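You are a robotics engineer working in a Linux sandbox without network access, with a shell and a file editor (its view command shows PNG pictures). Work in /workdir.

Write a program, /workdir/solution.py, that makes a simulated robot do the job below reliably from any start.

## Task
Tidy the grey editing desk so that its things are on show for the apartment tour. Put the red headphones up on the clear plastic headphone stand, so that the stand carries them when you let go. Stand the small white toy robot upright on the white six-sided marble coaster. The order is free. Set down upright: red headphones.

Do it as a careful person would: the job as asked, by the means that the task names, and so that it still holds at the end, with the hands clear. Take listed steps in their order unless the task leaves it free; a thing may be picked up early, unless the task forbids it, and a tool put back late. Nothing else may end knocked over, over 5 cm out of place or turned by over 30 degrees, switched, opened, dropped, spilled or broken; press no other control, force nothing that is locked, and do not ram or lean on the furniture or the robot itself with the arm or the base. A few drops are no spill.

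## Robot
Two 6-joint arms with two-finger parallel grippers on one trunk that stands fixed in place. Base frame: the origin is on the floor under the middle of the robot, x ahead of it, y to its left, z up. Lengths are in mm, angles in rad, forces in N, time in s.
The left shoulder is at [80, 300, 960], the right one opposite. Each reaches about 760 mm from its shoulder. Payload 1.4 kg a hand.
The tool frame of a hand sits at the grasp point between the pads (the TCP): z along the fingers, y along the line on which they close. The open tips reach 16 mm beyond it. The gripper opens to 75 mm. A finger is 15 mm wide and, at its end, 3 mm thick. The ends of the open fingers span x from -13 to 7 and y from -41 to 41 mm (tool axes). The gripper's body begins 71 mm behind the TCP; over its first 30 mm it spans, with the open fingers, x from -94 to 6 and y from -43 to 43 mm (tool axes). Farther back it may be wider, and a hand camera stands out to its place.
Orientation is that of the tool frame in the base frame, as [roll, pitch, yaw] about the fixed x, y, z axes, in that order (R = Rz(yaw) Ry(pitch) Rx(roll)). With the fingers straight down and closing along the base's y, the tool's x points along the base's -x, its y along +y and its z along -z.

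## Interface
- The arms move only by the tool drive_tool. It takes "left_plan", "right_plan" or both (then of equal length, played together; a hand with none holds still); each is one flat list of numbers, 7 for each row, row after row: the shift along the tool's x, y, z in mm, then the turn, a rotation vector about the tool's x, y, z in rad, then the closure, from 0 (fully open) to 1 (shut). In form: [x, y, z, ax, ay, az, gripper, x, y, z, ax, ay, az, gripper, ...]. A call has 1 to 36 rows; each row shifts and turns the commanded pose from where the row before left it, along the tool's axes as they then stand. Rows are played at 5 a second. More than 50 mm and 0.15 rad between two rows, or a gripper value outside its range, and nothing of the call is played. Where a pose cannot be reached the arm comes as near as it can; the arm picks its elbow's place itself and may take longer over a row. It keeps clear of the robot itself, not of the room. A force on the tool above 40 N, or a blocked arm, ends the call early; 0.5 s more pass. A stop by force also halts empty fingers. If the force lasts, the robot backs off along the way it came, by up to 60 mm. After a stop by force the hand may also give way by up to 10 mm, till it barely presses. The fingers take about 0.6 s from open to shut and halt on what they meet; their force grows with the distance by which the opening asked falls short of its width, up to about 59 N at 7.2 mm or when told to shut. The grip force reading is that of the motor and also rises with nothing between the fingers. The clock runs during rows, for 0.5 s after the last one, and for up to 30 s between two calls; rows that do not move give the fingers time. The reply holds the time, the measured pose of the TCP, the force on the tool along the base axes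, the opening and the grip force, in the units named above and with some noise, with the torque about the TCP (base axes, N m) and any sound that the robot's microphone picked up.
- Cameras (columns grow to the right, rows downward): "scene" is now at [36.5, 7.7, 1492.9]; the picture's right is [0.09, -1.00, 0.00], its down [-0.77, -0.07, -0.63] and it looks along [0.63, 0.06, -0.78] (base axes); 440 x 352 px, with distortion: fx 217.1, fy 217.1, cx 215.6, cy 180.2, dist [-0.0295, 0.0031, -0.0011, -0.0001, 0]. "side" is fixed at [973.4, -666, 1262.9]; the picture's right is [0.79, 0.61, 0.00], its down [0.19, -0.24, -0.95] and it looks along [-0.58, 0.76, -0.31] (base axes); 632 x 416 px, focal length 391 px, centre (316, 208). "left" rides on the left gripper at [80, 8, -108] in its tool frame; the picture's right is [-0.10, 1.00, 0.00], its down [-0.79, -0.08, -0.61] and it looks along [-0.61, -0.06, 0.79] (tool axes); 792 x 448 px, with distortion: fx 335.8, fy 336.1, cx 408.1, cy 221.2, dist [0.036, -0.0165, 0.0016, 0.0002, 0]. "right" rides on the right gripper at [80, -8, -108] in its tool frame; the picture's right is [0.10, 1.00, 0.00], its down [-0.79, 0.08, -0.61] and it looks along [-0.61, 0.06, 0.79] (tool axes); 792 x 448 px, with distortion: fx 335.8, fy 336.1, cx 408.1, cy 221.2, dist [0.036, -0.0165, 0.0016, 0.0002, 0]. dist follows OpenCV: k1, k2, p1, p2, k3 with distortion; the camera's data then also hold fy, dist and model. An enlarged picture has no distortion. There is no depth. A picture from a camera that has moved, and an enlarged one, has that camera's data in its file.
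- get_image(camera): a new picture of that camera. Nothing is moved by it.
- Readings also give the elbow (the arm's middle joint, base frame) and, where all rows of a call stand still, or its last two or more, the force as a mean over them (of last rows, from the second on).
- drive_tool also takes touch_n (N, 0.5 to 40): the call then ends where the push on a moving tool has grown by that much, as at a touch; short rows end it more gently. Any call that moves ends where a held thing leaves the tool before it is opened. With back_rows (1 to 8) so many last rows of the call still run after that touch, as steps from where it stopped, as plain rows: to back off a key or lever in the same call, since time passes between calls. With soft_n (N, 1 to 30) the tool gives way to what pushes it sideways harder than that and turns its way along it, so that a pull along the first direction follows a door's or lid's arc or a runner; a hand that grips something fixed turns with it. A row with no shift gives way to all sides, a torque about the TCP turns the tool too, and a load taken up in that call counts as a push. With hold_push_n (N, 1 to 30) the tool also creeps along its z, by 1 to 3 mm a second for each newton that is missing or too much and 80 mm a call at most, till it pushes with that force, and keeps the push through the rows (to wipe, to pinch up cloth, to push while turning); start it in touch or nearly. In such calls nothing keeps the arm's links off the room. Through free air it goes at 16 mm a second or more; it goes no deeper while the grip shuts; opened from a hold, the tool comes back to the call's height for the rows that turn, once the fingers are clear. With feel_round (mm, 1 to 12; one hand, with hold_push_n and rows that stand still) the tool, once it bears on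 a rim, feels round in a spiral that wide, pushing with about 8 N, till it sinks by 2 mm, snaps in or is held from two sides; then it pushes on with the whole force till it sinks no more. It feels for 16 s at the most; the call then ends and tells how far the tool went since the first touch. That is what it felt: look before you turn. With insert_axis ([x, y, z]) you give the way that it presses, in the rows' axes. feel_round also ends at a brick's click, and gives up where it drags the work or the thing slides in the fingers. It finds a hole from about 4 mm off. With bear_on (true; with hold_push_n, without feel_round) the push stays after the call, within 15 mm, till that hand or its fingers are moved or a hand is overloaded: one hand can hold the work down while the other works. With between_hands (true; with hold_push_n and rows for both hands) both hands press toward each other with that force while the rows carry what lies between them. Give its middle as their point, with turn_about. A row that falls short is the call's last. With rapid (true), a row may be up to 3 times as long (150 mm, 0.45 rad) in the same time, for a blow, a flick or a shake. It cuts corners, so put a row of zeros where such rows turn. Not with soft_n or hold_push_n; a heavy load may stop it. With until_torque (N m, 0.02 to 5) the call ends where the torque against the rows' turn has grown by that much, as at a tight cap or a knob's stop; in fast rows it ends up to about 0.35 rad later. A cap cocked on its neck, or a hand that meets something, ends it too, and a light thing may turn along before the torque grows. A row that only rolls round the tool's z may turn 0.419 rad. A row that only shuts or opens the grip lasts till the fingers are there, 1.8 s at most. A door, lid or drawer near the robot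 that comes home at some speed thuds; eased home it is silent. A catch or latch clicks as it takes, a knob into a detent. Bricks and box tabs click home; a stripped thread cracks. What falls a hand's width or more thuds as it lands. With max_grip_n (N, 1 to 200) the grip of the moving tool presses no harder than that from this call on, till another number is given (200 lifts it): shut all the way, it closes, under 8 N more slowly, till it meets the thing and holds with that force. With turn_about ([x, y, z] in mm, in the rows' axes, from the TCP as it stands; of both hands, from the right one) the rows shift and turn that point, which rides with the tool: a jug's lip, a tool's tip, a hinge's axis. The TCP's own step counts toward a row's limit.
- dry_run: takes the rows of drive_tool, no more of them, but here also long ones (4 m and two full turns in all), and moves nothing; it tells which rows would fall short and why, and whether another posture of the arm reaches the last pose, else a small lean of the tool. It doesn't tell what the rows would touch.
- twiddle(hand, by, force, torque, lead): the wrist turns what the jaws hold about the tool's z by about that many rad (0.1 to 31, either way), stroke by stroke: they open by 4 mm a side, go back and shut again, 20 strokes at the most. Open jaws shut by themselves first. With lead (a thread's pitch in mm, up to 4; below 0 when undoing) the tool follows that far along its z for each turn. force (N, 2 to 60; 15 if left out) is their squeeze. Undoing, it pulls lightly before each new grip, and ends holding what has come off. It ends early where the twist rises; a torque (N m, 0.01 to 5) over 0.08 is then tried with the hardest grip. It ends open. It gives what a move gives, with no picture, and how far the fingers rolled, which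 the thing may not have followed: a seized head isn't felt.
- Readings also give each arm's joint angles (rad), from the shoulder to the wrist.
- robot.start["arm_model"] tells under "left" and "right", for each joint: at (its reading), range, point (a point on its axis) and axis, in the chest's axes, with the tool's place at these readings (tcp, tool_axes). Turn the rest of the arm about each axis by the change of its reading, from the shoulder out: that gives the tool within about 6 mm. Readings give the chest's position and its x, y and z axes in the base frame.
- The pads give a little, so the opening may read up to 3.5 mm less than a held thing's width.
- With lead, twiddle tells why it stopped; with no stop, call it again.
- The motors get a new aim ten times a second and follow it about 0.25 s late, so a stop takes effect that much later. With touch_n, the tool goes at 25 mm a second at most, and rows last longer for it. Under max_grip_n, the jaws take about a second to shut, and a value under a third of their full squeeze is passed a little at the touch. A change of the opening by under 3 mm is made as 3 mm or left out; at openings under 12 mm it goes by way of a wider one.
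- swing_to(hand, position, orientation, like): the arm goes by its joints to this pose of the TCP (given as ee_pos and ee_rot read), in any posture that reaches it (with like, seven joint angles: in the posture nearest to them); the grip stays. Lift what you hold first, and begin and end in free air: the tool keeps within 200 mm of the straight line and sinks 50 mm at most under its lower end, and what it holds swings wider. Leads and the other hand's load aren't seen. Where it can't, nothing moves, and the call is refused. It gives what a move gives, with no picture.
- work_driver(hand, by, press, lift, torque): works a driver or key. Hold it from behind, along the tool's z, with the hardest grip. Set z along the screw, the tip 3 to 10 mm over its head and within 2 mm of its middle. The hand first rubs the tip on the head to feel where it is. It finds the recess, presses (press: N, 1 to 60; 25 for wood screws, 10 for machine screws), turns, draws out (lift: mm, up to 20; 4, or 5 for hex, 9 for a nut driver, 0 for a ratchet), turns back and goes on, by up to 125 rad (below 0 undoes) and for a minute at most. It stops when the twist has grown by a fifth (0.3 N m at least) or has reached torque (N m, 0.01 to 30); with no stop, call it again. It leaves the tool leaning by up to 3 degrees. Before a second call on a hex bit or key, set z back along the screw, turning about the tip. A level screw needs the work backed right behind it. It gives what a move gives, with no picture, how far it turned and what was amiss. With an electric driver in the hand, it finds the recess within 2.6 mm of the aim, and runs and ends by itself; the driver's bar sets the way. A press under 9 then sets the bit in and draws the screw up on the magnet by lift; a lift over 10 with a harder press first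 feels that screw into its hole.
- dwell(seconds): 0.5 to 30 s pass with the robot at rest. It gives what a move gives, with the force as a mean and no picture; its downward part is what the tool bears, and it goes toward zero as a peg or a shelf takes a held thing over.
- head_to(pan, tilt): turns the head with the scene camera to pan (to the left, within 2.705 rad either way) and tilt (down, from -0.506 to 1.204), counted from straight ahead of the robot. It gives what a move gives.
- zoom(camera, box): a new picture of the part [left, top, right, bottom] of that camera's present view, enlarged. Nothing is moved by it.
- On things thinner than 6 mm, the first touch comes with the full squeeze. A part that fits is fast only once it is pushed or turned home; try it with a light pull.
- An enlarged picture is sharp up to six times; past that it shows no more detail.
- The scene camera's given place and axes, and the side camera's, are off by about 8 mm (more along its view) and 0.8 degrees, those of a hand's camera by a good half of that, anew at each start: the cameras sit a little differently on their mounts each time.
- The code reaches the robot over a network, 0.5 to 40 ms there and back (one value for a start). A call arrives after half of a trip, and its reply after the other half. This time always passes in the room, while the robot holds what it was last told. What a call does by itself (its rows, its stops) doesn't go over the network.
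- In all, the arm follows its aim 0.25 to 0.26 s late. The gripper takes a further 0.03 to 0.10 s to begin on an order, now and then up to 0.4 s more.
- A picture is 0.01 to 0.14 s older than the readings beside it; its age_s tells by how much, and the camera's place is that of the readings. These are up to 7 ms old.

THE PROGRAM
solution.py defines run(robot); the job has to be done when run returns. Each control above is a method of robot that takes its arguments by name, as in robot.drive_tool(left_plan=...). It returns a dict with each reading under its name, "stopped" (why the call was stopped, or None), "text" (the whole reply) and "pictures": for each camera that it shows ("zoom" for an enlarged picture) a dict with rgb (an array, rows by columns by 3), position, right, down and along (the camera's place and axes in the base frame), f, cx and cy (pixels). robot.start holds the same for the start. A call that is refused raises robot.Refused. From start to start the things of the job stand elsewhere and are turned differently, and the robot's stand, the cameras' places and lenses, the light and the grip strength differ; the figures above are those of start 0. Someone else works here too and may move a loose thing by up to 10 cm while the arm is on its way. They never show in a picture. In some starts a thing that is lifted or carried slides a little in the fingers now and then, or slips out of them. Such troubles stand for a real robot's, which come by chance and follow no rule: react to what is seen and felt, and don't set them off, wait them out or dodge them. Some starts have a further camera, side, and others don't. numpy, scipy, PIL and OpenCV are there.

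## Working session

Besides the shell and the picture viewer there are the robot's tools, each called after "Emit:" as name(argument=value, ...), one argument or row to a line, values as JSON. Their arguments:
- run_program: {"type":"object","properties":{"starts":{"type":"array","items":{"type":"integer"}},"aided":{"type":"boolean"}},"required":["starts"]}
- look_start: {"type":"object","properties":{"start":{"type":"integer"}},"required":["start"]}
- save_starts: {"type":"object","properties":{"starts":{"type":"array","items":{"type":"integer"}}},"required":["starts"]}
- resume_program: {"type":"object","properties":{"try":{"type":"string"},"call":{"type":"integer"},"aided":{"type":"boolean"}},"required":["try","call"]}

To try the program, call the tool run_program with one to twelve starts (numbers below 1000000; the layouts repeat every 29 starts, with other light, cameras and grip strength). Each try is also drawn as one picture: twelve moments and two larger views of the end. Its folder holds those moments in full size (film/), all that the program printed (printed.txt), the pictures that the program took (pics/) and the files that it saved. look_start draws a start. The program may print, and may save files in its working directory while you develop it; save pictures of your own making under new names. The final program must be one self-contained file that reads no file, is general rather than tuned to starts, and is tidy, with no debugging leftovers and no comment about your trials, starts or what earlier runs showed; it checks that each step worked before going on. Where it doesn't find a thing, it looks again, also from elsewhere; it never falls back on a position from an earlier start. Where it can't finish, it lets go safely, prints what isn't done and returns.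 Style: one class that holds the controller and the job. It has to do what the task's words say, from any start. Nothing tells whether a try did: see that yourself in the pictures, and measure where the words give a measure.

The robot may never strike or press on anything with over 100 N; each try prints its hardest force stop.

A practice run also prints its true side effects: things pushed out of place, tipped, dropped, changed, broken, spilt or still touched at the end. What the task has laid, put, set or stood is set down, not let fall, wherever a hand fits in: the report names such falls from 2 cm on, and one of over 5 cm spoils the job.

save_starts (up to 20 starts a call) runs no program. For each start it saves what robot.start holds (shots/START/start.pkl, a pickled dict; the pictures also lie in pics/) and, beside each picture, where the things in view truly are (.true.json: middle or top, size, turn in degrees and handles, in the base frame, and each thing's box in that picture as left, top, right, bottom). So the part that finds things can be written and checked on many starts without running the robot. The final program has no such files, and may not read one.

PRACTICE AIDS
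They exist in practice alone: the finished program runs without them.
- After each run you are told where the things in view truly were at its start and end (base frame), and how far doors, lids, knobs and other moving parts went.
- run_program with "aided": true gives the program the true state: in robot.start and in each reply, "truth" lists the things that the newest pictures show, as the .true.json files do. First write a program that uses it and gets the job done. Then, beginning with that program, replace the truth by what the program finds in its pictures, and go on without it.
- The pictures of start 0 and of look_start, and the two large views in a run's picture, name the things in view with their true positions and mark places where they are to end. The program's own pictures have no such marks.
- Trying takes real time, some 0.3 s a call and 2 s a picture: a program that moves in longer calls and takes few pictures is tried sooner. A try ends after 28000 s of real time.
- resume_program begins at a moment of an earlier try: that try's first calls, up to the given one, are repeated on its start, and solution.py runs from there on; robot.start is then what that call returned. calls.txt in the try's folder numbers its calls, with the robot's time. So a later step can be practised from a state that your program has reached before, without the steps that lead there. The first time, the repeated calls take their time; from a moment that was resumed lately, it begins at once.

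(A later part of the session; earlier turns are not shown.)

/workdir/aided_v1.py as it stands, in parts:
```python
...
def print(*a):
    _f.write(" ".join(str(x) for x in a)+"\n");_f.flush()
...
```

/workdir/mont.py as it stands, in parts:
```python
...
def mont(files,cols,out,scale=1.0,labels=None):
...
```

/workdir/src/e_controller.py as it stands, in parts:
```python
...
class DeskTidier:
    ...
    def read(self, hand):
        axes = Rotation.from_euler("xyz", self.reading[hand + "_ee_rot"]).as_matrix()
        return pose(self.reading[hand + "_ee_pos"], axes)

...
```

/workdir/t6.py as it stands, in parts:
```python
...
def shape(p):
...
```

```bash
cd /workdir; cat src/c_vision.py src/z_dev.py src/moved.py src/inject.py
```

```text
# ---------------------------------------------------------------- seeing
# How each look stands out from what lies beside it, in (brightness, redness, blueness):
# the weights of a step of known sign and those of a step of either sign. Where two looks
# meet, the later one in this table decides.
LOOKS = {
    "plain": ((0, 0, 0), (1, 2, 0)),
    "white": ((0, 0, 0), (1, 1, 0)),
    "band": ((-0.2, 1, 0), (0.8, 1.5, 0)),
    "shell": ((0, 2, 0), (0.5, 0, 0)),
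    "clear": ((0.3, 4, 0), (0.6, 0, 0)),
    "bright": ((1, 0, 0), (0, 0, 0)),
    "black": ((-1, 0, 0), (0, 0, 0)),
    "slate": ((-0.6, -2, 0), (0.3, 0, 0)),
    "cushion": ((0, 1.5, 0), (0, 0, 0)),
    "recess": ((0, 0, 0), (1, 0, 0)),
}
SIGNED, EITHER = np.array(list(LOOKS.values()), np.float32).transpose(1, 0, 2)
RANK = {look: rank for rank, look in enumerate(LOOKS)}
CONTRAST = 0.08


def as_view(picture):
    """A picture without distortion, in brightness and colour channels, with its camera."""
    rgb, f = picture["rgb"], picture["f"]
    centre = np.array([picture["cx"], picture["cy"]]) - 0.5
    if picture.get("dist") is not None:
        lens = np.array([[f, 0, centre[0]], [0, picture.get("fy", f), centre[1]], [0, 0, 1]])
        ideal = np.array([[f, 0, centre[0]], [0, f, centre[1]], [0, 0, 1]])
        maps = cv2.initUndistortRectifyMap(lens, np.array(picture["dist"], float), None, ideal,
                                           rgb.shape[1::-1], cv2.CV_32FC1)
        rgb = cv2.remap(rgb, *maps, cv2.INTER_LINEAR, borderMode=cv2.BORDER_REPLICATE)
    r, g, b = cv2.split(np.log(cv2.GaussianBlur(rgb.astype(np.float32), (0, 0), 0.7) + 25))
    axes = np.array([picture[k] for k in ("right", "down", "along")], float).T
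    return {"image": cv2.merge([(r + g + b) / 3, r - g, b - g]), "f": f, "centre": centre,
            "camera": pose(picture["position"], Rotation.from_matrix(axes).as_matrix()),
            "open": np.ones(rgb.shape[:2], np.uint8)}


def project(view, T, points):
    q = apply(inverse(view["camera"]) @ T, points)
    return view["centre"] + view["f"] * q[..., :2] / np.maximum(q[..., 2:], 1.0)


def covered(view, shape, T, margin):
    """The view with what this shape may hide left out; the margin is in pixels."""
    mask = view["open"].copy()
    for points, *_ in shape:
        if apply(inverse(view["camera"]) @ T, points)[:, 2].min() > 5:
            hull = cv2.convexHull(project(view, T, points).round().astype(np.int32))
            cv2.fillConvexPoly(mask, hull, 0)
            cv2.polylines(mask, [hull], True, 0, int(2 * margin + 1))
    return dict(view, open=mask)


def in_sight(view, pixels):
    u, v = np.moveaxis(pixels.round().astype(int), -1, 0)
    rows, columns = view["open"].shape
    inside = (u > 2) & (v > 2) & (u < columns - 3) & (v < rows - 3)
    return inside & (view["open"][v.clip(0, rows - 1), u.clip(0, columns - 1)] > 0)


def first_met(shape, T, view, pixels, boxes):
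    """For each pixel the number of the part that its ray meets first, or -1."""
    camera = inverse(T) @ view["camera"]
    rays = np.c_[(pixels - view["centre"]) / view["f"], np.ones(len(pixels))] @ camera[:3, :3].T
    depth, met = np.full(len(rays), np.inf), np.full(len(rays), -1)
    for number, ((_, planes, *_), (low, high)) in enumerate(zip(shape, boxes)):
        near = np.flatnonzero(((pixels >= low) & (pixels <= high)).all(1))
        slope = rays[near] @ planes[:, :3].T + 1e-12
        reach = -(planes[:, :3] @ camera[:3, 3] + planes[:, 3]) / slope
        enter = np.where(slope < 0, reach, 0).max(1)
        hit = (enter < np.where(slope > 0, reach, np.inf).min(1)) & (enter < depth[near])
        depth[near[hit]], met[near[hit]] = enter[hit], number
    return met


def outline(shape, T, view, count):
    """About so many points on the edges that a shape shows: their places on it, their
    normals in the picture and the ranks of the looks that tell them."""
    sides, boxes, size = [], [], np.array(view["open"].shape[::-1])
    for number, (points, *_) in enumerate(shape):
        pixels = project(view, T, points)
        boxes.append((pixels.min(0), pixels.max(0)))
        a = cv2.convexHull(pixels.astype(np.float32), returnPoints=False)[:, 0]
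        b = np.roll(a, -1)
        near = pixels.clip(-0.25 * size, 1.25 * size)
        sides.append(np.c_[points[a], points[b], pixels[b] - pixels[a], np.full(len(a), number), near[b] - near[a]])
    sides = np.concatenate(sides)
    length = np.linalg.norm(sides[:, 9:], axis=1) + 1e-9
    ends = np.cumsum(length)
    along = (np.arange(2 * count) + 0.5) * ends[-1] / (2 * count)
    side = np.searchsorted(ends, along)
    share = ((ends[side] - along) / length[side])[:, None]
    places = share * sides[side, :3] + (1 - share) * sides[side, 3:6]
    normals = sides[side][:, [7, 6]] * (1, -1)
    normals /= np.linalg.norm(normals, axis=1)[:, None] + 1e-9
    pixels = project(view, T, places)
    probes = np.r_[pixels - 0.3 * normals, pixels + 1.5 * normals]
    inner, outer = first_met(shape, T, view, probes, boxes).reshape(2, -1)
    groups = np.array([p[3] for p in shape] + [None], object)
    ranks = np.array([RANK[p[2]] for p in shape] + [-1])
    shown = (inner == sides[side, 8]) & (groups[inner] != groups[outer])
    normals[ranks[outer] > ranks[inner]] *= -1
    return places[shown], normals[shown], np.maximum(ranks[inner], ranks[outer])[shown]


def strength(step, signed, either):
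    return np.maximum(0, (step * signed).sum(-1) + np.sqrt(((step * either) ** 2).sum(-1)))


def edges_across(view, pixels, normals, ranks, reach):
    """The edges met along each normal: how far out they lie and how sure they are."""
    out = np.arange(-reach - 2, reach + 3)
    line = pixels[:, None] + out[:, None] * normals[:, None]
    beside = (normals[:, ::-1] * (1, -1))[:, None]
    profile = sum(cv2.remap(view["image"], (line + k * beside).astype(np.float32), None,
                            cv2.INTER_LINEAR, borderMode=cv2.BORDER_REPLICATE)
                  for k in (-2.4, -1.2, 0, 1.2, 2.4)) / 5
    step = strength(profile[:, :-2] - profile[:, 2:], SIGNED[ranks, None], EITHER[ranks, None])
    before, peak, after = step[:, :-2], step[:, 1:-1], step[:, 2:]
    is_peak = (peak > before) & (peak >= after) & in_sight(view, line[:, 2:-2])
    fine = 0.5 * (after - before) / np.maximum(2 * peak - before - after, 1e-6)
    sure = peak ** 2 / (peak ** 2 + CONTRAST ** 2) * np.sqrt(peak / (peak.max(1)[:, None] + 1e-6))
    return out[2:-2] + fine * is_peak, sure * is_peak


def leverage(view, T, places, normals):
    """How many pixels each edge point moves along its normal for a small move of the shape."""
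    q = apply(inverse(view["camera"]) @ T, places)
    way = np.c_[normals, -(normals * q[:, :2]).sum(1) / q[:, 2]] * view["f"] / q[:, 2:]
    way = way @ view["camera"][:3, :3].T
    return np.c_[way, np.cross(places @ T[:3, :3].T, way)]


def fit(shape, start, view, spread, reach=10, expected=None, count=300):
    """Moves a shape till its edges lie on those of the picture. The spread (x, y, z in mm, then
    degrees about them) tells how far it may be from the expected pose. Gives the pose and the
    share of its edges that are borne out."""
    T, expected = start, start if expected is None else expected
    stiffness = np.diag(1 / np.r_[spread[:3], np.radians(spread[3:])] ** 2)
    for width in [reach * 0.65 ** k for k in range(12) if reach * 0.65 ** k > 2.2] + [2.0, 2.0]:
        places, normals, ranks = outline(shape, T, view, count)
        pixels = project(view, T, places)
        seen = in_sight(view, pixels)
        if seen.sum() < 15:
            return T, 0.0
        out, sure = edges_across(view, pixels[seen], normals[seen], ranks[seen], int(1.5 * width + 1))
        lever = leverage(view, T, places[seen], normals[seen])
        step, blur = np.zeros(6), 0.6 * width
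        for _ in range(5):
            match = sure * np.exp(-0.5 * ((out - (lever @ step)[:, None]) / blur) ** 2)
            total = match.sum(1) + 1e-9
            weight = total / (total + 0.3) / blur ** 2 * 100 / len(places)
            step = np.linalg.solve((lever.T * weight) @ lever + stiffness,
                                   lever.T @ (weight * (match * out).sum(1) / total)
                                   + stiffness @ difference(expected, T))
        T = moved(T, step)
    return T, float(match.max(1).sum() / (seen.sum() + 0.15 * (~seen).sum() + 5))


def reduced(view, factor):
    size = dict(dsize=None, fx=1 / factor, fy=1 / factor)
    return dict(view, image=cv2.resize(view["image"], interpolation=cv2.INTER_AREA, **size),
                open=cv2.resize(view["open"], interpolation=cv2.INTER_NEAREST, **size),
                f=view["f"] / factor, centre=(view["centre"] + 0.5) / factor - 0.5)


def edge_maps(view, rank):
    """For 16 directions of the normal, how sure each pixel is to lie near such an edge."""
    across, down = (cv2.Sobel(view["image"], cv2.CV_32F, *d) / -4 for d in ((1, 0), (0, 1)))
    ways = ring(0, X[:2], Y[:2]).astype(np.float32)
    step = np.array([strength(c * across + s * down, SIGNED[rank], EITHER[rank]) for c, s in ways])
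    sure = step ** 2 / (step ** 2 + 2 * CONTRAST ** 2) * (step > 0.9 * step.max(0))
    near = (cv2.GaussianBlur(cv2.dilate(m, np.ones((3, 3))), (0, 0), 0.8) for m in sure)
    return np.array([np.pad(np.where(view["open"], m - 0.6 * cv2.blur(m, (15, 15)), 0.1), 1)
                     for m in near])


def search(shape, view, guesses, spread, factor=2, tries=6, count=100):
    """Tries each guess, a pose with an array of shifts, then fits the most promising ones.
    Gives the best pose and the share of its edges that are borne out."""
    small, maps, found = reduced(view, factor), {}, []
    to_camera, (rows, columns) = inverse(view["camera"]), small["open"].shape
    left, top = (small["centre"] + 1.5).astype(np.float32)
    for T, shifts in guesses:
        if not len(shifts):
            continue
        places, normals, ranks = outline(shape, shifted(T, shifts.mean(0)), small, count)
        ways = np.round(np.arctan2(normals[:, 1], normals[:, 0]) * 8 / np.pi).astype(int) % 16
        x, y, z = (apply(to_camera @ T, places).astype(np.float32).T[:, :, None]
                   + (shifts @ to_camera[:3, :3].T).astype(np.float32).T[:, None])
        scale = np.float32(small["f"]) / np.maximum(z, 1)
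        u = np.clip(x * scale + left, 0, columns + 1).astype(np.int32)
        v = np.clip(y * scale + top, 0, rows + 1).astype(np.int32)
        cells = (ways[:, None] * (rows + 2) + v) * (columns + 2) + u
        score = np.zeros(len(shifts))
        for rank in np.unique(ranks):
            if rank not in maps:
                maps[rank] = edge_maps(small, rank)
            score += maps[rank].take(cells[ranks == rank]).sum(0) / len(ranks)
        found.append((score.max(), shifted(T, shifts[score.argmax()])))
    found.sort(key=lambda entry: -entry[0])
    fits = [fit(shape, T, view, spread, 3.5 * factor, count=3 * count) for _, T in found[:tries]]
    return max(fits, key=lambda entry: entry[1], default=(None, 0.0))


def lattice(a, b, radius, step):
    """Shifts over a disc that is spanned by the directions a and b."""
    i, j = np.mgrid[-radius:radius + 1e-6:step, -radius:radius + 1e-6:step].reshape(2, -1, 1)
    return (i * a + j * b)[np.hypot(i, j)[:, 0] <= radius + 0.3 * step]
# ======== development only
import pickle, time, traceback
np.set_printoptions(precision=1, suppress=True, linewidth=220)
_f = open("dev.txt", "w"); _log = []; _truth = {}; _depth = [0]
_N = {'red headphones': 'headphones', 'headphone stand': 'stand', 'marble coaster': 'coaster', 'toy robot': 'toy'}
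def _p(*a):
    _f.write("%3d " % len(_log) + "  " * _depth[0] + " ".join(str(x) for x in a) + "\n"); _f.flush()
def _s(T):
    if T is None: return "None"
    return "%s yaw %d tilt %.1f" % (T[:3, 3], heading(T[:3, 0]), tilt(T))
def _t(name):
    t = _truth.get(name)
    return "" if t is None else " TRUE %s yaw %d tilt %d" % (np.array(t['centre']), t['yaw'], t['tilt'])
_call = DeskTidier.call
def call(self, control, **k):
    r = _call(self, control, **k)
    _log.append((control, k, {a: b for a, b in r.items() if a != 'pictures'}, list(r.get('pictures', {}))))
    for t in r.get('truth', []):
        if t['name'] in _N: _truth[_N[t['name']]] = t
    extra = [l for l in r['text'].split('\n') if not l.startswith(('left_', 'right_', 'chest', 'head', 'time', 'truth', 'left joints', 'right joints'))]
    if control == 'drive_tool':
        h = 'left' if 'left_plan' in k else 'right'
        _p("drive", h, len(k[h + '_plan']) // 7, "t=%.0f" % r['time_s'], self.tool(h)[:3, 3], "F", r[h + '_ft_force'], "gap", r[h + '_finger_gap'],
           ("load " + _s(self.load()) + _t(self.held)) if self.held else "", ("!!! %s" % extra) if extra else "")
    return r
DeskTidier.call = call
_search = search
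def search(shape, view, guesses, *a, **k):
    t = time.process_time(); T, s = _search(shape, view, guesses, *a, **k)
    name = next((n for n in SHAPES if SHAPES[n] is shape), 'room' if shape is FURNITURE else 'fingers')
    _p("search", name, len(guesses), "%.2f" % s, _s(T), _t(name), "%.1fs" % (time.process_time() - t))
    return T, s
def _wrap(name, after=None):
    f = getattr(DeskTidier, name)
    def g(self, *a, **k):
        _p(name, *[x for x in a if isinstance(x, (str, int, float, bool))]); _depth[0] += 1
        try: r = f(self, *a, **k)
        except RuntimeError as e:
            _depth[0] -= 1; _p("XX", name, e); raise
        _depth[0] -= 1
        if after: _p("->", after(self, r, *a))
        return r
    setattr(DeskTidier, name, g)
for _n in "survey pick come_down draw_clear lower let_go hang set_down put_aside clear_hands locate travel give_up".split(): _wrap(_n)
_wrap("confirm", lambda s, r, name, *a: "%s %s %s%s" % (r, name, _s(s.things.get(name)), _t(name)))
_wrap("sight", lambda s, r, h, name, *a: "%s bias %s lean %s mount %.2f" % (_s(s.things[name]), s.bias, np.degrees(Rotation.from_matrix(s.lean[h][:3, :3]).as_rotvec()), s.mounts[h][1]))
_wrap("plan", lambda s, r, name: "%s g%d stop %s" % (r[0], [i for i, x in enumerate(GRASPS[name] + ROUGH_GRASPS[name]) if x[1] is r[1]][0], _s(r[3] and r[3][-1])))
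_wrap("carry", lambda s, r, *a: _s(r[0]) + " > " + _s(r[-1]))
_wrap("watch", lambda s, r: "%.1f" % r)
_wrap("is_on_base", lambda s, r, name, T: "%s off %s" % (r, (apply(T, CROWN) - CROWN - HUNG * Z if name == "headphones" else T[:3, 3] - STOOD * Z) - s.things[BASES[name]][:3, 3]))
def run(robot):
    t = time.process_time()
    try: DeskTidier(robot).work()
    except Exception:
        _p(traceback.format_exc()); print(traceback.format_exc()[-600:])
    finally:
        pickle.dump(_log, open('log.pkl', 'wb')); print("calls", len(_log), "cpu %.0f" % (time.process_time() - t))
# ======== stale beliefs (development only): each thing is believed to be up to 10 cm from where it is
import zlib
_m = {"done": set(), "blind": {}}
def _offset(self, name):
    rng = np.random.default_rng(zlib.crc32((self.robot.start["text"] + name).encode()))
    T = self.things[name]
    for _ in range(500):
        a, r = rng.uniform(0, 360), rng.uniform(30, 100)
        U = shifted(turned(T, Z, rng.uniform(-20, 20), T[:3, 3]), turn(Z, a) @ X * r)
        x, y, _z = apply(inverse(self.room), U[:3, 3])
        if name == "toy":
            if not (y > RISER_FRONT + 30 and y < 590 and x < 620): continue
            U[2, 3] = self.grounded(name, U[None, :3, 3])[0, 2] + 48
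        elif not (DESK_FRONT + 70 < y < RISER_FRONT - 80 and x < 680): continue
        if name != "toy" and min(np.linalg.norm((V - U)[:2, 3]) for n, V in self.things.items() if n != name) < 130: continue
        print("STALE", name, (U - T)[:3, 3].round()); _p("STALE", name, (U - T)[:3, 3].round())
        self.things[name] = U
        _m["blind"][name] = int(rng.integers(1, 5)) if name not in BASES else 0
        return
_survey = DeskTidier.survey
def survey(self, name):
    _survey(self, name)
    if name not in _m["done"]:
        _m["done"].add(name); _offset(self, name)
_deliver = DeskTidier.deliver
def deliver(self):
    base = BASES[self.held]
    if base not in _m["done"]:
        _m["done"].add(base); _offset(self, base)
    _deliver(self)
_confirm = DeskTidier.confirm
def confirm(self, name, *a):
    if _m["blind"].get(name):
        _m["blind"][name] -= 1; return True
    return _confirm(self, name, *a)
DeskTidier.survey, DeskTidier.deliver, DeskTidier.confirm = survey, deliver, confirm
# ======== fault injection (development only)
import zlib
_WHAT, _ROWS, _STOP = "toy", (1, 16), False
_call2 = DeskTidier.call
_st = {"rows": 0, "at": None}
def call2(self, control, **k):
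    if _st["at"] is None:
        rng = np.random.default_rng(zlib.crc32(self.robot.start["text"].encode())); _st["at"] = int(rng.integers(*_ROWS))
    if control == "drive_tool" and self.held == _WHAT and _st["rows"] >= 0:
        key = self.hand + "_plan"; rows = np.array(k[key]).reshape(-1, 7)
        i = _st["at"] + 7 - _st["rows"]; _st["rows"] += len(rows)
        if i < len(rows):
            rows[max(i, 0):max(i, 0) + 3, 6] = 1 - (self.gap(self.hand) + 6) / 75
            rows = np.r_[rows[:max(i, 0) + 3], [[0, 0, 0, 0, 0, 0, rows[max(i, 0), 6]]] * 2, [[0, 0, 0, 0, 0, 0, 1]] * 3]
            _st["rows"] = -1; at = self.load()[:3, 3]
            r = _call2(self, control, **{key: rows.ravel().tolist()})
            self.aim[self.hand] = self.read(self.hand); at = self.load()[:3, 3]
            _call2(self, "get_image", camera="scene")
            print("INJECTED at", apply(inverse(self.room), at), "->", apply(inverse(self.room), _truth[_WHAT]["centre"]), _truth[_WHAT]["tilt"])
            if _STOP: raise KeyboardInterrupt
            return dict(r, stopped="the held thing left the tool", text="the held thing left the tool") if self.gap(self.hand) < 25 else r
    return _call2(self, control, **k)
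DeskTidier.call = call2
```

```bash
cd /workdir; cat src/d_arm.py; ls runs | tail -30; cat runs/020_start9/printed.txt | head -40
```

```text
# ---------------------------------------------------------------- the arms
SIDES = {"left": 1, "right": -1}
JOINTS = [0, 1, 3, 4, 5, 6]
OPEN = 75.0
STRAIGHT = 0.17    # the least bend of the elbow (rad)
TRUNK = [part(span((-150, 160), (-400, 400), (0, 990)), "plain")]


def as_arm(model, chest, side):
    axes = np.array(model["axis"], float)[JOINTS] @ chest[:3, :3].T
    axes /= np.linalg.norm(axes, axis=1)[:, None]
    points = apply(chest, model["point"])[JOINTS]
    tool = chest @ pose(model["tcp"], Rotation.from_matrix(np.array(model["tool_axes"]).T).as_matrix())
    wrist = points[4] + axes[4] * (axes[4] @ (points[5] - points[4]))
    arm = {"at": np.array(model["at"])[JOINTS], "range": np.array(model["range"])[JOINTS].T,
           "points": points, "axes": axes, "tool": tool, "side": side,
           "wrist": apply(inverse(tool), wrist),
           "shoulder": (np.hypot(*(points[1] - points[0])[:2]), points[1, 2] - points[0, 2]),
           "links": np.linalg.norm(np.diff([*points[1:4], wrist], axis=0), axis=1)}
    arm["bends"] = bends(arm, tool)
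    arm["senses"] = np.sign(bends(arm, forward(arm, arm["at"] + 0.1)[0]) - arm["bends"])
    return arm


def forward(arm, q):
    """The tool's pose at these joint angles, and each joint's point and axis."""
    R, t, points, axes = np.eye(3), np.zeros(3), [], []
    for point, axis, angle in zip(arm["points"], arm["axes"], q - arm["at"]):
        points.append(R @ point + t)
        axes.append(R @ axis)
        R = R @ cv2.Rodrigues(axis * angle)[0]
        t = points[-1] - R @ point
    return pose(t, R) @ arm["tool"], np.array(points), np.array(axes)


def bends(arm, T):
    """The arm's swing, its three pitches, and the hand's sway and roll for a tool pose."""
    x, y, z = T[:3, :3] @ arm["wrist"] + T[:3, 3] - arm["points"][0]
    swing = math.atan2(y, x)
    c, s = math.cos(swing), math.sin(swing)
    across = c * T[1, :3] - s * T[0, :3]
    pitch = math.atan2(-T[2, 2], c * T[0, 2] + s * T[1, 2])
    upper, fore, short = arm["links"]
    out = math.hypot(x, y) - arm["shoulder"][0] - short * math.cos(pitch)
    up = z - arm["shoulder"][1] + short * math.sin(pitch)
    fold = (out ** 2 + up ** 2 - upper ** 2 - fore ** 2) / (2 * upper * fore)
    fold = min(max(fold, -1), math.cos(STRAIGHT))
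    elbow = math.acos(fold)
    shoulder = -math.atan2(up, out) - math.atan2(fore * math.sin(elbow), upper + fore * fold)
    return np.array([swing, shoulder, elbow, math.remainder(pitch - shoulder - elbow, math.tau),
                     math.atan2(across[2], math.hypot(*across[:2])), math.atan2(across[0], across[1])])


def solve(arm, T, spare):
    """The joint angles for a tool pose, with so much to spare (rad) at each limit, or None."""
    bent = bends(arm, T)
    if bent[2] < STRAIGHT + 0.01 + 1.4 * spare or abs(bent[4]) > 1.3 - spare:
        return None
    q = arm["at"] + arm["senses"] * (bent - arm["bends"])
    return q if (q > arm["range"][0] + spare).all() and (q < arm["range"][1] - spare).all() else None


def within_reach(arm, T):
    """This tool pose, or else one near it that the joints allow."""
    if solve(arm, T, 0.02) is not None:
        return T
    q = arm["at"] + arm["senses"] * (bends(arm, T) - arm["bends"])
    return forward(arm, q.clip(arm["range"][0] + 0.02, arm["range"][1] - 0.02))[0]


def strain(arm, T, q):
    """A cost that grows as the arm stretches out and as its joints near their limits."""
    _, _, elbow, _, sway, _ = bends(arm, T)
    spare = np.minimum(q - arm["range"][0], arm["range"][1] - q)
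    return (np.maximum(0, 1 - spare / 0.45) ** 2).sum() * 3 + 12 * max(0, 0.75 - elbow) ** 2 + sway ** 2


def hand_balls(T, gap, side):
    """Balls (x, y, z, radius) that cover a hand at T; the six at the fingers' ends come first."""
    finger = [(0, 2, 8, 2), (-7, 4, -10, 11), (-14, 8, -28, 19), (-6, 11, -52, 16),
              (-40, 11, -52, 18), (-75, 11, -54, 17)]
    balls = [(x, s * (y + gap / 2), z, r) for x, y, z, r in finger for s in (1, -1)]
    balls += [(x, y, -78, 22) for x in (-13, -44, -75) for y in (-24, 24)]
    balls += [(-43, 0, -110, 33), (-43, 0, -150, 34)]
    balls += [(x, 8 * side, -108, r) for x, r in ((5, 8), (25, 8), (45, 8), (80, 18))]
    balls = np.array(balls, float)
    return np.c_[apply(T, balls[:, :3]), balls[:, 3]]


def forearm(arm, q, T):
    """The wrist, the way to its motor, the bend before it and the elbow, for a hand that is seen at T."""
    tool, points, axes = forward(arm, q)
    points = points + (T - tool)[:3, 3]
    return points[4], arm["side"] * axes[4], points[3], points[2]


def arm_balls(arm, q, T, gap):
    """Balls that cover the hand at T, and then the forearm."""
    wrist, motor, bend, elbow = forearm(arm, q, T)
    links = [(wrist, 38), (wrist + 25 * motor, 38), ((wrist + bend) / 2, 42)]
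    links += [(bend + k / 6 * (elbow - bend), 45) for k in range(7)]
    return np.r_[hand_balls(T, gap, arm["side"]), [(*p, r) for p, r in links]]


def gripper_shape(gap):
    """Convex parts that cover the fingers, their slides and the gripper's body in a picture."""
    slides = [(block((-42, side * (gap / 2 + 12), -54), (98, 24, 24)),) for side in (1, -1)]
    return fingers_shape(gap) + slides + [(block((-44, 0, -72), (100, 86, 30)),)]


def arm_shape(arm, q, T, gap):
    """Convex parts, in the base frame, that cover the hand at T and the forearm in a picture."""
    wrist, motor, bend, elbow = forearm(arm, q, T)
    parts = [p[0] for p in gripper_shape(gap)] + [
        drum((-43, 0, -80), (-43, 0, -175), 31 * X, 31 * Y), block((30, 8 * arm["side"], -108), (90, 10, 10)),
        block((80, 8 * arm["side"], -108), (30, 24, 30), 8)]
    parts = [apply(T, p) for p in parts]
    for a, b, size in ((wrist, wrist + 22 * motor, 72), (wrist, bend, 76), (bend, elbow, 86)):
        parts.append(np.r_[block(a, [size] * 3, size / 2.5), block(b, [size] * 3, size / 2.5)])
    return [(p,) for p in parts]


def as_obstacles(placed):
    """The face planes of all parts of these (shape, pose) pairs, and where each part's begin."""
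    planes = [p[1] @ inverse(T) for shape, T in placed for p in shape]
    return np.concatenate(planes).astype(np.float32), np.cumsum([0] + [len(p) for p in planes[:-1]])


def clearance(balls, obstacles):
    planes, starts = obstacles
    heights = balls[:, :3].astype(np.float32) @ planes[:, :3].T + planes[:, 3]
    return float((np.maximum.reduceat(heights, starts, axis=1).min(1) - balls[:, 3]).min())


def surface_balls(name, T):
    """Points spread over a thing at this pose, as balls without a radius."""
    return np.c_[apply(T, SURFACES[name]), np.zeros(len(SURFACES[name]))]


def surface(shape):
    """Points about a finger's width apart on the faces of a shape."""
    points = []
    for corners, planes, *_ in shape:
        middles = np.r_[corners, ((corners[:, None] + corners) / 2).reshape(-1, 3)]
        points.append(middles[(middles @ planes[:, :3].T + planes[:, 3]).max(1) > -0.5])
    points = np.concatenate(points)
    return points[np.unique(np.floor(points / 12), axis=0, return_index=True)[1]]


def hidden_share(eye, points, balls):
    """The share of these points that the balls hide from an eye."""
    rays, centres = points - eye, balls[:, :3] - eye
    along = rays @ centres.T / np.linalg.norm(rays, axis=1)[:, None]
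    return ((centres ** 2).sum(1) - along ** 2 < balls[:, 3] ** 2).any(1).mean()


SURFACES = {name: surface(SHAPES[name]) for name in ("headphones", "toy")}


def headphones_grasps():
    """Ways to take the band by its edges: (cost, tool pose on the thing, opening it leaves).
    Fingers that slant toward the band's top leave room for the cups to droop."""
    itself = as_obstacles([(SHAPES["headphones"], pose())])
    for side, (place, angle, cost), pitch, roll in itertools.product(
            (-1, 1), (((85, 0, 48), 72, 0), ((69, 0, 75), 48, 2)), (0, 15, -15, 30, -30, 45, -45), (0, 180)):
        axes = turn(Y, side * (angle - 90)) @ pointing(-90, pitch) @ turn(Z, roll)
        grasp = pose(np.multiply(place, (side, 1, 1)), axes)
        if clearance(hand_balls(grasp, OPEN, 0)[6:], itself) > 10:
            yield cost + abs(pitch + 15) / 8 + roll / 90, grasp, 30


def toy_grasps():
    """Ways to take the toy squarely by its head."""
    for azimuth, width, extra in ((90, 53, 0), (270, 53, 0.5), (0, 41, 1.5), (180, 41, 1.5)):
        for pitch, roll in itertools.product((25, 20, 15, 30, 40, 50, 65, 0), (0, 180)):
            axes = pointing(azimuth, pitch) @ turn(Z, roll)
            yield extra + abs(pitch - 25) / 12 + roll / 90, pose(27 * Z - 4 * axes[:, 2], axes), width


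def rough_toy_grasps():
    """Ways to take a fallen toy, by its head or legs and askew, that only do to bring it into the open."""
    itself, points = as_obstacles([(SHAPES["toy"], pose())]), SURFACES["toy"]
    for azimuth, skew, pitch, roll, (height, cost) in itertools.product(
            (0, 30, 90, 150, 180, 210, 270, 330), (0, 15, -15, 30, -30, 45, -45), range(-60, 76, 15), (0, 180),
            ((27, 5), (-35, 7))):
        axes = turn(Z, azimuth) @ turn(X, skew) @ pointing(0, pitch) @ turn(Z, roll)
        grasp = pose(height * Z - 4 * axes[:, 2], axes)
        balls = hand_balls(grasp, OPEN, 0)
        x, y, z = apply(inverse(grasp), points).T
        taken = y[(abs(x) < 10) & (abs(z) < 16)]
        if abs(taken).max() < 33 and clearance(balls[:6], itself) > 0 and clearance(balls[6:], itself) > 3:
            yield cost + (skew / 20) ** 2 + (azimuth % 90 > 0), grasp, np.ptp(taken)


GRASPS = {"headphones": list(headphones_grasps()), "toy": list(toy_grasps())}
ROUGH_GRASPS = {"headphones": [], "toy": list(rough_toy_grasps())}
016_start201
016_start203
016_start211
016_start24
016_start26
016_start27
016_start28
017_start19
017_start201
017_start203
017_start211
017_start24
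017_start26
017_start27
017_start28
018_start0
019_start0
019_start16
019_start2
019_start21
019_start25
019_start27
019_start6
019_start7
020_start1
020_start12
020_start17
020_start22
020_start4
020_start9
STALE headphones [-51.   2.   0.]
STALE stand [-34.  27.   0.]
STALE toy [-86.  22.  -7.]
Setback: the toy has been moved.
STALE coaster [-65. -20.   0.]
Setback: the toy can't be found.
Setback: the toy can't be found.
Setback: the toy can't be found.
Setback: the toy can't be found.
Setback: the toy can't be found.
Setback: the toy can't be found.
Setback: the toy can't be found.
Setback: the toy can't be found.
Setback: the toy can't be found.
Done: the headphones on the stand.
Not done: the toy on the coaster.
calls 235 cpu 360
```

```bash
cd /workdir; awk '$1>=70 && $1<=135' runs/020_start9/dev.txt | sed 's/  */ /g; s/\[ /[/g' | cut -c1-210
```

```text
 70 search toy 24 0.78 [661.5 174.9 915.4] yaw -93 tilt 1.6 TRUE [674. 172. 917.] yaw -93 tilt 0 0.2s
 70 -> True toy [661.5 174.9 915.4] yaw -93 tilt 1.7 TRUE [674. 172. 917.] yaw -93 tilt 0
 70 STALE toy [-86. 22. -7.]
 70 is_on_base toy
 70 -> False off [8. 314.6 89.9]
 70 plan toy
 70 -> left g0 stop None
 70 pick toy left 53
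 70 travel left
 71 drive left 8 t=68 [444.3 187.4 970.9] F [2.7, -1.4, 2.3] gap 75.0 
 72 sight left toy 54 20
 73 search fingers 4 0.72 [6.4 -2. -2.1] yaw 0 tilt 0.3 0.1s
 73 search toy 50 0.78 [674.2 169.2 894.1] yaw -94 tilt 3.5 TRUE [674. 172. 917.] yaw -93 tilt 0 0.6s
 73 -> [674.2 169.2 894.1] yaw -94 tilt 3.5 bias [-1.5 0.5 -0.1] lean [0. 0. 0.] mount 0.72
 73 XX pick the toy has been moved
 73 survey toy
 73 clear_hands
 73 travel left
 74 drive left 8 t=71 [328.1 330.7 979.6] F [-2.3, -0.8, -2.8] gap 75.0 
 74 locate stand
 74 confirm stand
 75 -> True stand [704.3 -247.6 879.8] yaw 62 tilt 0.2 TRUE [721. -250. 880.] yaw 62 tilt 0
 75 locate coaster
 75 confirm coaster
 76 -> True coaster [567.8 -117.7 764.3] yaw 15 tilt 0.7 TRUE [584. -122. 765.] yaw 136 tilt 0
 76 locate headphones
 76 confirm headphones
 77 -> True headphones [700.3 -246.7 907.8] yaw 103 tilt 0.4 TRUE [720. -250. 905.] yaw 103 tilt 1
 77 locate toy
 77 confirm toy
 78 search toy 24 0.79 [661.1 174.6 915.7] yaw -92 tilt 1.5 TRUE [674. 172. 917.] yaw -93 tilt 0 0.3s
 78 -> True toy [666.3 176.2 910.8] yaw -92 tilt 2.2 TRUE [674. 172. 917.] yaw -93 tilt 0
 78 is_on_base toy
 78 -> False off [98.5 293.9 92.9]
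 78 plan toy
 78 -> left g4 stop None
 78 pick toy left 53
 78 travel left
 79 drive left 11 t=74 [527.3 184.1 947.1] F [-6.7, 3.1, 1.1] gap 75.0 
 80 sight left toy 54 54
 81 search fingers 4 0.65 [6.3 -1.9 -2.9] yaw 0 tilt 0.3 0.1s
 81 search toy 50 0.74 [678.9 170.4 898.4] yaw -95 tilt 2.3 TRUE [674. 172. 917.] yaw -93 tilt 0 0.6s
 81 -> [666.3 176.2 917. ] yaw -95 tilt 0.0 bias [-15.9 7. 12.6] lean [0.3 -2.2 -0.7] mount 0.72
 82 drive left 8 t=77 [597.3 181.1 967.6] F [-5.5, 0.9, -0.2] gap 75.0 
 82 sight left toy 15 15
 83 search fingers 4 0.71 [6.1 -2.1 -3. ] yaw 0 tilt 0.3 0.1s
 83 search toy 30 0.73 [666.2 181.8 917.7] yaw -94 tilt 0.5 TRUE [674. 172. 917.] yaw -93 tilt 0 0.4s
 83 -> [666.3 176.2 917. ] yaw -94 tilt 0.0 bias [-16.3 1.3 11.4] lean [0.2 -2.6 -0.6] mount 0.72
 84 drive left 3 t=79 [624.8 179.5 955.8] F [-6.1, 0.9, -0.3] gap 75.0 
 84 sight left toy 12 10
 85 search fingers 4 0.70 [6.2 -2. -2.4] yaw 0 tilt 0.3 0.1s
 85 search toy 30 0.75 [666.4 177.1 917.2] yaw -94 tilt 0.8 TRUE [674. 172. 917.] yaw -93 tilt 0 0.4s
 85 -> [666.3 176.2 917. ] yaw -94 tilt 0.0 bias [-15.9 0.2 11.7] lean [0.2 -1.8 -0.5] mount 0.72
 86 drive left 4 t=81 [663.4 176.6 946.5] F [-7.1, 0.6, -1.2] gap 75.0 
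 87 drive left 4 t=83 [663.9 176.7 946.2] F [-3.7, 0.3, 0.9] gap 52.5 
 87 STALE coaster [-65. -20. 0.]
 87 draw_clear
 88 drive left 4 t=84 [654.6 178.8 956.4] F [-0.8, -0.2, -1.7] gap 52.5 load [655.8 178.5 927.1] yaw -94 tilt 2.2 TRUE [664. 173. 926.] yaw -93 tilt 2 
 89 drive left 3 t=85 [653.3 177.2 974.5] F [4.0, -1.0, -2.1] gap 52.5 load [655.4 176.7 945.3] yaw -94 tilt 0.5 TRUE [664. 173. 944.] yaw -93 tilt 1 
 89 carry
 89 watch
 91 search toy 17 0.63 [655.7 177.3 945.7] yaw -94 tilt 1.3 TRUE [664. 173. 944.] yaw -93 tilt 1 0.3s
 91 -> 0.6
 91 come_down
 92 drive left 16 t=90 [503.4 29.7 885.3] F [1.5, -0.9, 2.2] gap 52.5 load [506.7 29.6 856.7] yaw -94 tilt 0.8 TRUE [512. 26. 856.] yaw -93 tilt 1 
 93 drive left 4 t=91 [502. -48.1 883.5] F [-4.6, 3.7, 0.8] gap 52.5 load [504.9 -49.1 854.9] yaw -111 tilt 0.4 TRUE [512. -50. 853.] yaw -110 tilt 1 
 93 watch
 95 search toy 17 0.60 [504.3 -48.7 854.4] yaw -110 tilt 1.8 TRUE [512. -51. 853.] yaw -110 tilt 1 0.3s
 95 -> 3.9
 96 drive left 5 t=93 [501.9 -135.5 885.7] F [-6.6, 6.5, 2.9] gap 52.5 load [503.7 -136.9 856.6] yaw -129 tilt 1.2 TRUE [512. -139. 854.] yaw -128 tilt 1 
 96 watch
 98 search toy 17 0.57 [504. -137. 857.] yaw -128 tilt 0.5 TRUE [512. -139. 854.] yaw -128 tilt 1 0.3s
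 98 -> 1.5
 98 -> [503.1 -137.3 857.8] yaw -130 tilt 0.0 > [503.1 -137.3 817.8] yaw -130 tilt 0.0
 98 set_down
 99 drive left 3 t=94 [500.3 -139.3 868.7] F [-0.9, 0.5, 1.8] gap 52.5 load [502.7 -141. 839.9] yaw -130 tilt 0.2 TRUE [510. -144. 837.] yaw -130 tilt 1 
100 drive left 1 t=95 [499.7 -137.3 864.7] F [0.6, -1.1, 3.9] gap 52.5 load [502.3 -138.9 835.9] yaw -130 tilt 0.2 TRUE [509. -143. 833.] yaw -130 tilt 2 
100 watch
102 search toy 17 0.57 [502.7 -139.7 836. ] yaw -131 tilt 1.8 TRUE [509. -143. 833.] yaw -130 tilt 2 0.3s
102 -> 1.7
102 lower 817.8299284527932
103 drive left 1 t=96 [499.4 -136.1 855.8] F [-2.2, 0.9, 1.9] gap 52.5 load [501.9 -137.9 827.1] yaw -130 tilt 0.4 TRUE [508. -142. 824.] yaw -130 tilt 2 
104 drive left 1 t=97 [499.3 -136.4 850.6] F [-2.2, 1.7, 2.1] gap 52.5 load [501.9 -138.3 821.9] yaw -131 tilt 0.5 TRUE [508. -142. 819.] yaw -130 tilt 2 
105 drive left 1 t=98 [500.3 -137.8 849.7] F [-3.2, 3.2, 2.1] gap 52.5 load [503.2 -140. 821.1] yaw -130 tilt 1.3 TRUE [510. -143. 818.] yaw -130 tilt 2 
106 drive left 1 t=98 [501.8 -139.2 849.3] F [-3.9, 3.2, 2.7] gap 52.5 load [505. -141.7 820.7] yaw -131 tilt 2.2 TRUE [511. -145. 818.] yaw -130 tilt 3 
106 watch
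108 search toy 17 0.61 [505.2 -141.5 820.6] yaw -130 tilt 1.5 TRUE [511. -145. 818.] yaw -130 tilt 3 0.4s
108 confirm coaster
108 search coaster 6 0.00 [515.1 -128.3 765.5] yaw 0 tilt 0.0 TRUE [584. -122. 765.] yaw 136 tilt 0 0.0s
108 search coaster 0 0.00 None TRUE [584. -122. 765.] yaw 136 tilt 0 0.0s
108 -> False coaster [503.1 -137.3 764.3] yaw 9 tilt 0.7 TRUE [584. -122. 765.] yaw 136 tilt 0
108 -> 1.9
108 is_on_base toy
108 -> True off [2.1 -4.3 2.8]
108 let_go
109 drive left 4 t=100 [501.3 -138.8 847. ] F [-3.0, 3.2, 2.7] gap 74.5 !!! ['heard: thud']
110 drive left 8 t=102 [447.7 -89.1 870.6] F [5.0, -3.6, -4.4] gap 74.5 !!! ['heard: thud']
110 survey toy
110 clear_hands
110 travel left
111 drive left 20 t=107 [313.5 330.6 990.8] F [-0.2, -3.0, -0.6] gap 74.5 
111 locate stand
111 confirm stand
112 -> True stand [704.3 -247.6 879.8] yaw 61 tilt 0.2 TRUE [721. -250. 880.] yaw 62 tilt 0
112 locate coaster
112 confirm coaster
113 search coaster 6 0.11 [542.5 -128.3 765.6] yaw 29 tilt 0.0 TRUE [584. -122. 765.] yaw 136 tilt 0 0.1s
113 search coaster 0 0.00 None TRUE [584. -122. 765.] yaw 136 tilt 0 0.0s
113 -> False coaster [503.1 -137.3 764.3] yaw 9 tilt 0.7 TRUE [584. -122. 765.] yaw 136 tilt 0
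114 search coaster 18 0.86 [566.8 -117.5 765.4] yaw 14 tilt 0.5 TRUE [584. -122. 765.] yaw 136 tilt 0 0.3s
114 confirm coaster
115 -> True coaster [567.3 -118. 765.4] yaw 15 tilt 0.8 TRUE [584. -122. 765.] yaw 136 tilt 0
115 locate headphones
115 confirm headphones
116 -> True headphones [700.1 -246.6 908. ] yaw 103 tilt 0.4 TRUE [720. -250. 905.] yaw 103 tilt 1
116 locate toy
116 confirm toy
117 search toy 24 0.21 [506. -126.1 807.8] yaw -59 tilt 2.4 TRUE [863. -469. 19.] yaw 50 tilt 86 0.3s
117 search toy 252 0.17 [515.3 -141.6 779. ] yaw -45 tilt 86.3 TRUE [863. -469. 19.] yaw 50 tilt 86 0.8s
117 -> False toy [505.2 -141.5 820.6] yaw -130 tilt 1.5 TRUE [863. -469. 19.] yaw 50 tilt 86
118 search toy 72 0.47 [649.1 165.9 916.6] yaw -164 tilt 2.6 TRUE [863. -469. 19.] yaw 50 tilt 86 0.7s
118 search toy 756 0.42 [935.4 13.1 788. ] yaw -138 tilt 90.0 TRUE [863. -469. 19.] yaw 50 tilt 86 6.9s
118 confirm toy
119 search toy 24 0.30 [645.1 166.4 917.4] yaw 15 tilt 3.2 TRUE [863. -469. 19.] yaw 50 tilt 86 0.3s
119 search toy 252 0.32 [669.2 174.9 896.7] yaw 116 tilt 89.1 TRUE [863. -469. 19.] yaw 50 tilt 86 0.7s
119 -> False toy None TRUE [863. -469. 19.] yaw 50 tilt 86
120 search toy 72 0.44 [651.2 166. 917.1] yaw -163 tilt 1.2 TRUE [863. -469. 19.] yaw 50 tilt 86 0.7s
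120 search toy 756 0.46 [674.3 172.4 897.2] yaw -51 tilt 90.1 TRUE [863. -469. 19.] yaw 50 tilt 86 5.9s
120 confirm toy
121 search toy 24 0.30 [651.2 165.4 915.3] yaw -161 tilt 2.6 TRUE [863. -469. 19.] yaw 50 tilt 86 0.2s
121 search toy 252 0.33 [668.5 177.4 896.5] yaw -133 tilt 91.2 TRUE [863. -469. 19.] yaw 50 tilt 86 0.7s
121 -> False toy None TRUE [863. -469. 19.] yaw 50 tilt 86
122 search toy 72 0.47 [953.3 -100.3 807.9] yaw -1 tilt 1.3 TRUE [863. -469. 19.] yaw 50 tilt 86 0.8s
122 search toy 756 0.45 [669.4 177.7 897.4] yaw 20 tilt 88.8 TRUE [863. -469. 19.] yaw 50 tilt 86 6.9s
122 confirm toy
123 search toy 24 0.44 [971.9 -101.8 808. ] yaw 167 tilt 2.8 TRUE [863. -469. 19.] yaw 50 tilt 86 0.3s
123 search toy 252 0.44 [962.6 -101. 787.9] yaw -123 tilt 89.7 TRUE [863. -469. 19.] yaw 50 tilt 86 0.8s
123 -> False toy None TRUE [863. -469. 19.] yaw 50 tilt 86
124 search toy 72 0.54 [838.8 -89.2 908.4] yaw -7 tilt 1.3 TRUE [863. -469. 19.] yaw 50 tilt 86 0.6s
124 search toy 756 0.41 [951.5 -73.6 787.5] yaw -19 tilt 90.4 TRUE [863. -469. 19.] yaw 50 tilt 86 4.6s
124 confirm toy
125 search toy 24 0.37 [822.4 -90.6 907.9] yaw 174 tilt 2.1 TRUE [863. -469. 19.] yaw 50 tilt 86 0.2s
125 search toy 252 0.37 [825.2 -86.3 887.4] yaw 143 tilt 90.4 TRUE [863. -469. 19.] yaw 50 tilt 86 0.7s
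125 -> False toy None TRUE [863. -469. 19.] yaw 50 tilt 86
125 travel right
125 XX travel the right arm finds no free way
125 travel left
125 XX travel the left arm finds no free way
125 XX locate the toy can't be found
125 XX survey the toy can't be found
125 survey toy
125 clear_hands
125 locate stand
125 confirm stand
126 -> True stand [704.3 -247.6 879.7] yaw 62 tilt 0.2 TRUE [721. -250. 880.] yaw 62 tilt 0
126 locate coaster
126 confirm coaster
127 -> True coaster [567.8 -117.7 764.4] yaw 15 tilt 0.7 TRUE [584. -122. 765.] yaw 136 tilt 0
127 locate headphones
127 confirm headphones
128 -> True headphones [700.2 -246.6 907.9] yaw 103 tilt 0.4 TRUE [720. -250. 905.] yaw 103 tilt 1
128 locate toy
129 search toy 72 0.47 [649.7 166.1 916.5] yaw -164 tilt 2.4 TRUE [863. -469. 19.] yaw 50 tilt 86 0.8s
129 search toy 756 0.42 [937.2 11.2 787.9] yaw -139 tilt 89.8 TRUE [863. -469. 19.] yaw 50 tilt 86 7.1s
129 confirm toy
130 search toy 24 0.30 [652.4 166.5 914.8] yaw -163 tilt 1.4 TRUE [863. -469. 19.] yaw 50 tilt 86 0.2s
130 search toy 252 0.36 [673. 173.4 897.6] yaw 123 tilt 90.2 TRUE [863. -469. 19.] yaw 50 tilt 86 0.7s
130 -> False toy None TRUE [863. -469. 19.] yaw 50 tilt 86
131 search toy 72 0.45 [651.2 166.2 917.1] yaw -163 tilt 1.2 TRUE [863. -469. 19.] yaw 50 tilt 86 0.7s
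131 search toy 756 0.45 [675. 172.6 897.2] yaw -41 tilt 90.3 TRUE [863. -469. 19.] yaw 50 tilt 86 6.0s
131 confirm toy
132 search toy 24 0.29 [652.1 166.5 914.8] yaw -163 tilt 1.7 TRUE [863. -469. 19.] yaw 50 tilt 86 0.2s
132 search toy 252 0.36 [672.9 173.4 897.6] yaw 118 tilt 90.1 TRUE [863. -469. 19.] yaw 50 tilt 86 0.7s
132 -> False toy None TRUE [863. -469. 19.] yaw 50 tilt 86
133 search toy 72 0.49 [824.9 -86.8 907.6] yaw -5 tilt 0.9 TRUE [863. -469. 19.] yaw 50 tilt 86 0.7s
133 search toy 756 0.40 [670.4 185.5 897.6] yaw 121 tilt 90.1 TRUE [863. -469. 19.] yaw 50 tilt 86 6.7s
133 confirm toy
134 search toy 24 0.37 [822.9 -90.7 907.8] yaw 173 tilt 2.1 TRUE [863. -469. 19.] yaw 50 tilt 86 0.2s
134 search toy 252 0.35 [827.5 -71.2 888.1] yaw -141 tilt 89.5 TRUE [863. -469. 19.] yaw 50 tilt 86 0.7s
134 -> False toy None TRUE [863. -469. 19.] yaw 50 tilt 86
135 search toy 72 0.54 [839. -89.3 908.2] yaw -8 tilt 1.3 TRUE [863. -469. 19.] yaw 50 tilt 86 0.6s
135 search toy 756 0.41 [951.6 -73.9 787.4] yaw -18 tilt 90.2 TRUE [863. -469. 19.] yaw 50 tilt 86 4.6s
135 confirm toy
```

```bash
cd /workdir; cat > st1.py <<'P'
import glob,re,sys
for d in sorted(glob.glob('runs/01[5-9]_*')):
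    try: L=open(d+'/dev.txt').read().split('\n')
    except: continue
    out={'stand':'','coaster':''}; inw=False
    for l in L:
        m=re.match(r' *\d+ +(.*)',l)
        if not m: continue
        s=m[1]
        if s.startswith('watch'): inw=True
        if s.startswith(('survey',)): inw=False
        if s.startswith('hang'): out['stand']+='|'
        if s.startswith('set_down'): out['coaster']+='|'
        m=re.match(r'-> (True|False) (stand|coaster)',s)
        if m and inw: out[m[2]]+='+' if m[1]=='True' else '-'
    print(d[5:].ljust(14),out['stand'].ljust(36),out['coaster'])
P
python st1.py; ls runs/020_start9 runs/020_start9/film
```

```text
015_start201   +++++|+++++++++++|+++++++++++-++|+++++++++++|+++++++++++++++++++-|---------+-|-------------+++++ |||+||
015_start202   +++-|---++-                          ++++|++
015_start203   +--++|++++++                         +
015_start204   +--+|++++++                          ++++|++
015_start205   ++++|++++++                          +++|++
015_start206   ++++|++++++                          ++++|++
015_start207   ++++|+++++++                         +++|++
015_start208   +++++|+++++++++                      ++++|++
015_start209   +++++|++++++                         ++++|++
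015_start210   +--++|+++++++                        ++++|++
015_start211   ++++|+++++++                         +++|++
015_start212   ++++|++++++                          ++++|++
016_start19    ++++|                                
016_start201   +++++|                               
016_start203   +-++|                                
016_start211   ++-+|                                
016_start24    +++++++|                             ||
016_start26    ++-++|                               
016_start27    +++--+|                              |
016_start28    ++++|                                
017_start19    ++++|+++++++                         +++|++
017_start201   ++++|+++++--------                   +++|++
017_start203   +--++|+++++++                        +++|++
017_start211   +-++|++++++                          ||+++-+|++
017_start24    +--+|+++++++                         +++|++
017_start26    +--+|++++++                          +++|++
017_start27    ++++|++++++----+-+|+++++------       +++|++
017_start28    +++++|++++++                         +++|++
018_start0                                          
019_start0     +-++|+++++++                         +++|++
019_start16    +++++|+++++++++                      ++|++
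019_start2     ++++|++++++                          +++|++
019_start21    +++++|++++++                         +++|++
019_start25    +++++|++++++                         +++|++
019_start27    ++++|+++++------                     +++|++
019_start6     +-++|++++++                          +++|++
019_start7     +++++|+++++++                        +++|++
runs/020_start9:
calls.txt
dev.txt
film
film.png
log.pkl
pics
printed.txt
solution.py

runs/020_start9/film:
00_0s.png
01_18s.png
02_40s.png
03_58s.png
04_83s.png
05_107s.png
06_140s.png
07_179s.png
08_241s.png
09_288s.png
10_364s.png
11_445s.png
```

```bash
cd /workdir; ls runs/020_start9/pics | sed -n 55,85p | tr '\n' ' '; sed -n 100,114p runs/020_start9/calls.txt | cut -c1-150; cat mont.py
```

```text
053_zoom.json 053_zoom.png 055_zoom.json 055_zoom.png 057_zoom.json 057_zoom.png 059_zoom.json 059_zoom.png 068_zoom.json 068_zoom.png 074_zoom.json 074_zoom.png 075_zoom.json 075_zoom.png 076_zoom.json 076_zoom.png 077_zoom.json 077_zoom.png 078_zoom.json 078_zoom.png 079_zoom.json 079_zoom.png 080_zoom.json 080_zoom.png 081_zoom.json 081_zoom.png 083_zoom.json 083_zoom.png 084_left.json 084_left.png 087_zoom.json 100 95.1 s drive_tool
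101 95.1 s zoom
102 95.1 s get_image
103 96.2 s drive_tool
104 96.9 s drive_tool
105 97.6 s drive_tool
106 98.4 s drive_tool
107 98.4 s zoom
108 98.4 s get_image
109 100.4 s drive_tool
110 102.5 s drive_tool
111 107.1 s drive_tool
112 107.1 s zoom
113 107.1 s zoom
114 107.3 s zoom
import sys,cv2,numpy as np
def mont(files,cols,out,scale=1.0,labels=None):
    ims=[cv2.imread(f) if isinstance(f,str) else f for f in files]
    ims=[cv2.resize(i,None,fx=scale,fy=scale,interpolation=cv2.INTER_CUBIC if scale>1 else cv2.INTER_AREA) for i in ims]
    h=max(i.shape[0] for i in ims);w=max(i.shape[1] for i in ims)
    rows=(len(ims)+cols-1)//cols
    M=np.zeros((rows*h,cols*w,3),np.uint8)
    for k,i in enumerate(ims):
        r,c=divmod(k,cols);M[r*h:r*h+i.shape[0],c*w:c*w+i.shape[1]]=i
        if labels: cv2.putText(M,str(labels[k]),(c*w+4,r*h+16),cv2.FONT_HERSHEY_SIMPLEX,0.55,(0,255,255),2)
    cv2.imwrite(out,M)
if __name__=='__main__':
    mont(sys.argv[4:],int(sys.argv[2]),sys.argv[1],float(sys.argv[3]),[f.split('/')[-1][:-4] for f in sys.argv[4:]])
```

```bash
cd /workdir; ls runs/020_start9/pics/*.png | sed 's/.*\///' | awk -F_ '$1>=95 && $1<=150' | tr '\n' ' '
```

```text
096_left.png 098_left.png 104_zoom.png 105_left.png 109_zoom.png 110_left.png 112_zoom.png 113_left.png 117_zoom.png 118_left.png 123_zoom.png 124_left.png 130_zoom.png 131_zoom.png 132_zoom.png 133_zoom.png 134_zoom.png 135_zoom.png 136_zoom.png 137_zoom.png 139_zoom.png 140_zoom.png 142_zoom.png 143_zoom.png 145_zoom.png 146_zoom.png 147_zoom.png 149_zoom.png 150_zoom.png 
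```

```bash
cd /workdir; P=runs/020_start9/pics; python - <<'E'
import cv2
from mont import mont
P='runs/020_start9/pics/'
fs=['109_zoom','110_left','112_zoom','113_left','123_zoom','124_left']
ims=[]
for f in fs:
    i=cv2.imread(P+f+'.png'); s=340/i.shape[0]; ims.append(cv2.resize(i,None,fx=s,fy=s,interpolation=cv2.INTER_AREA))
mont(ims,2,'v/a.png',1.0,fs)
E
```

```text
(no output)
```

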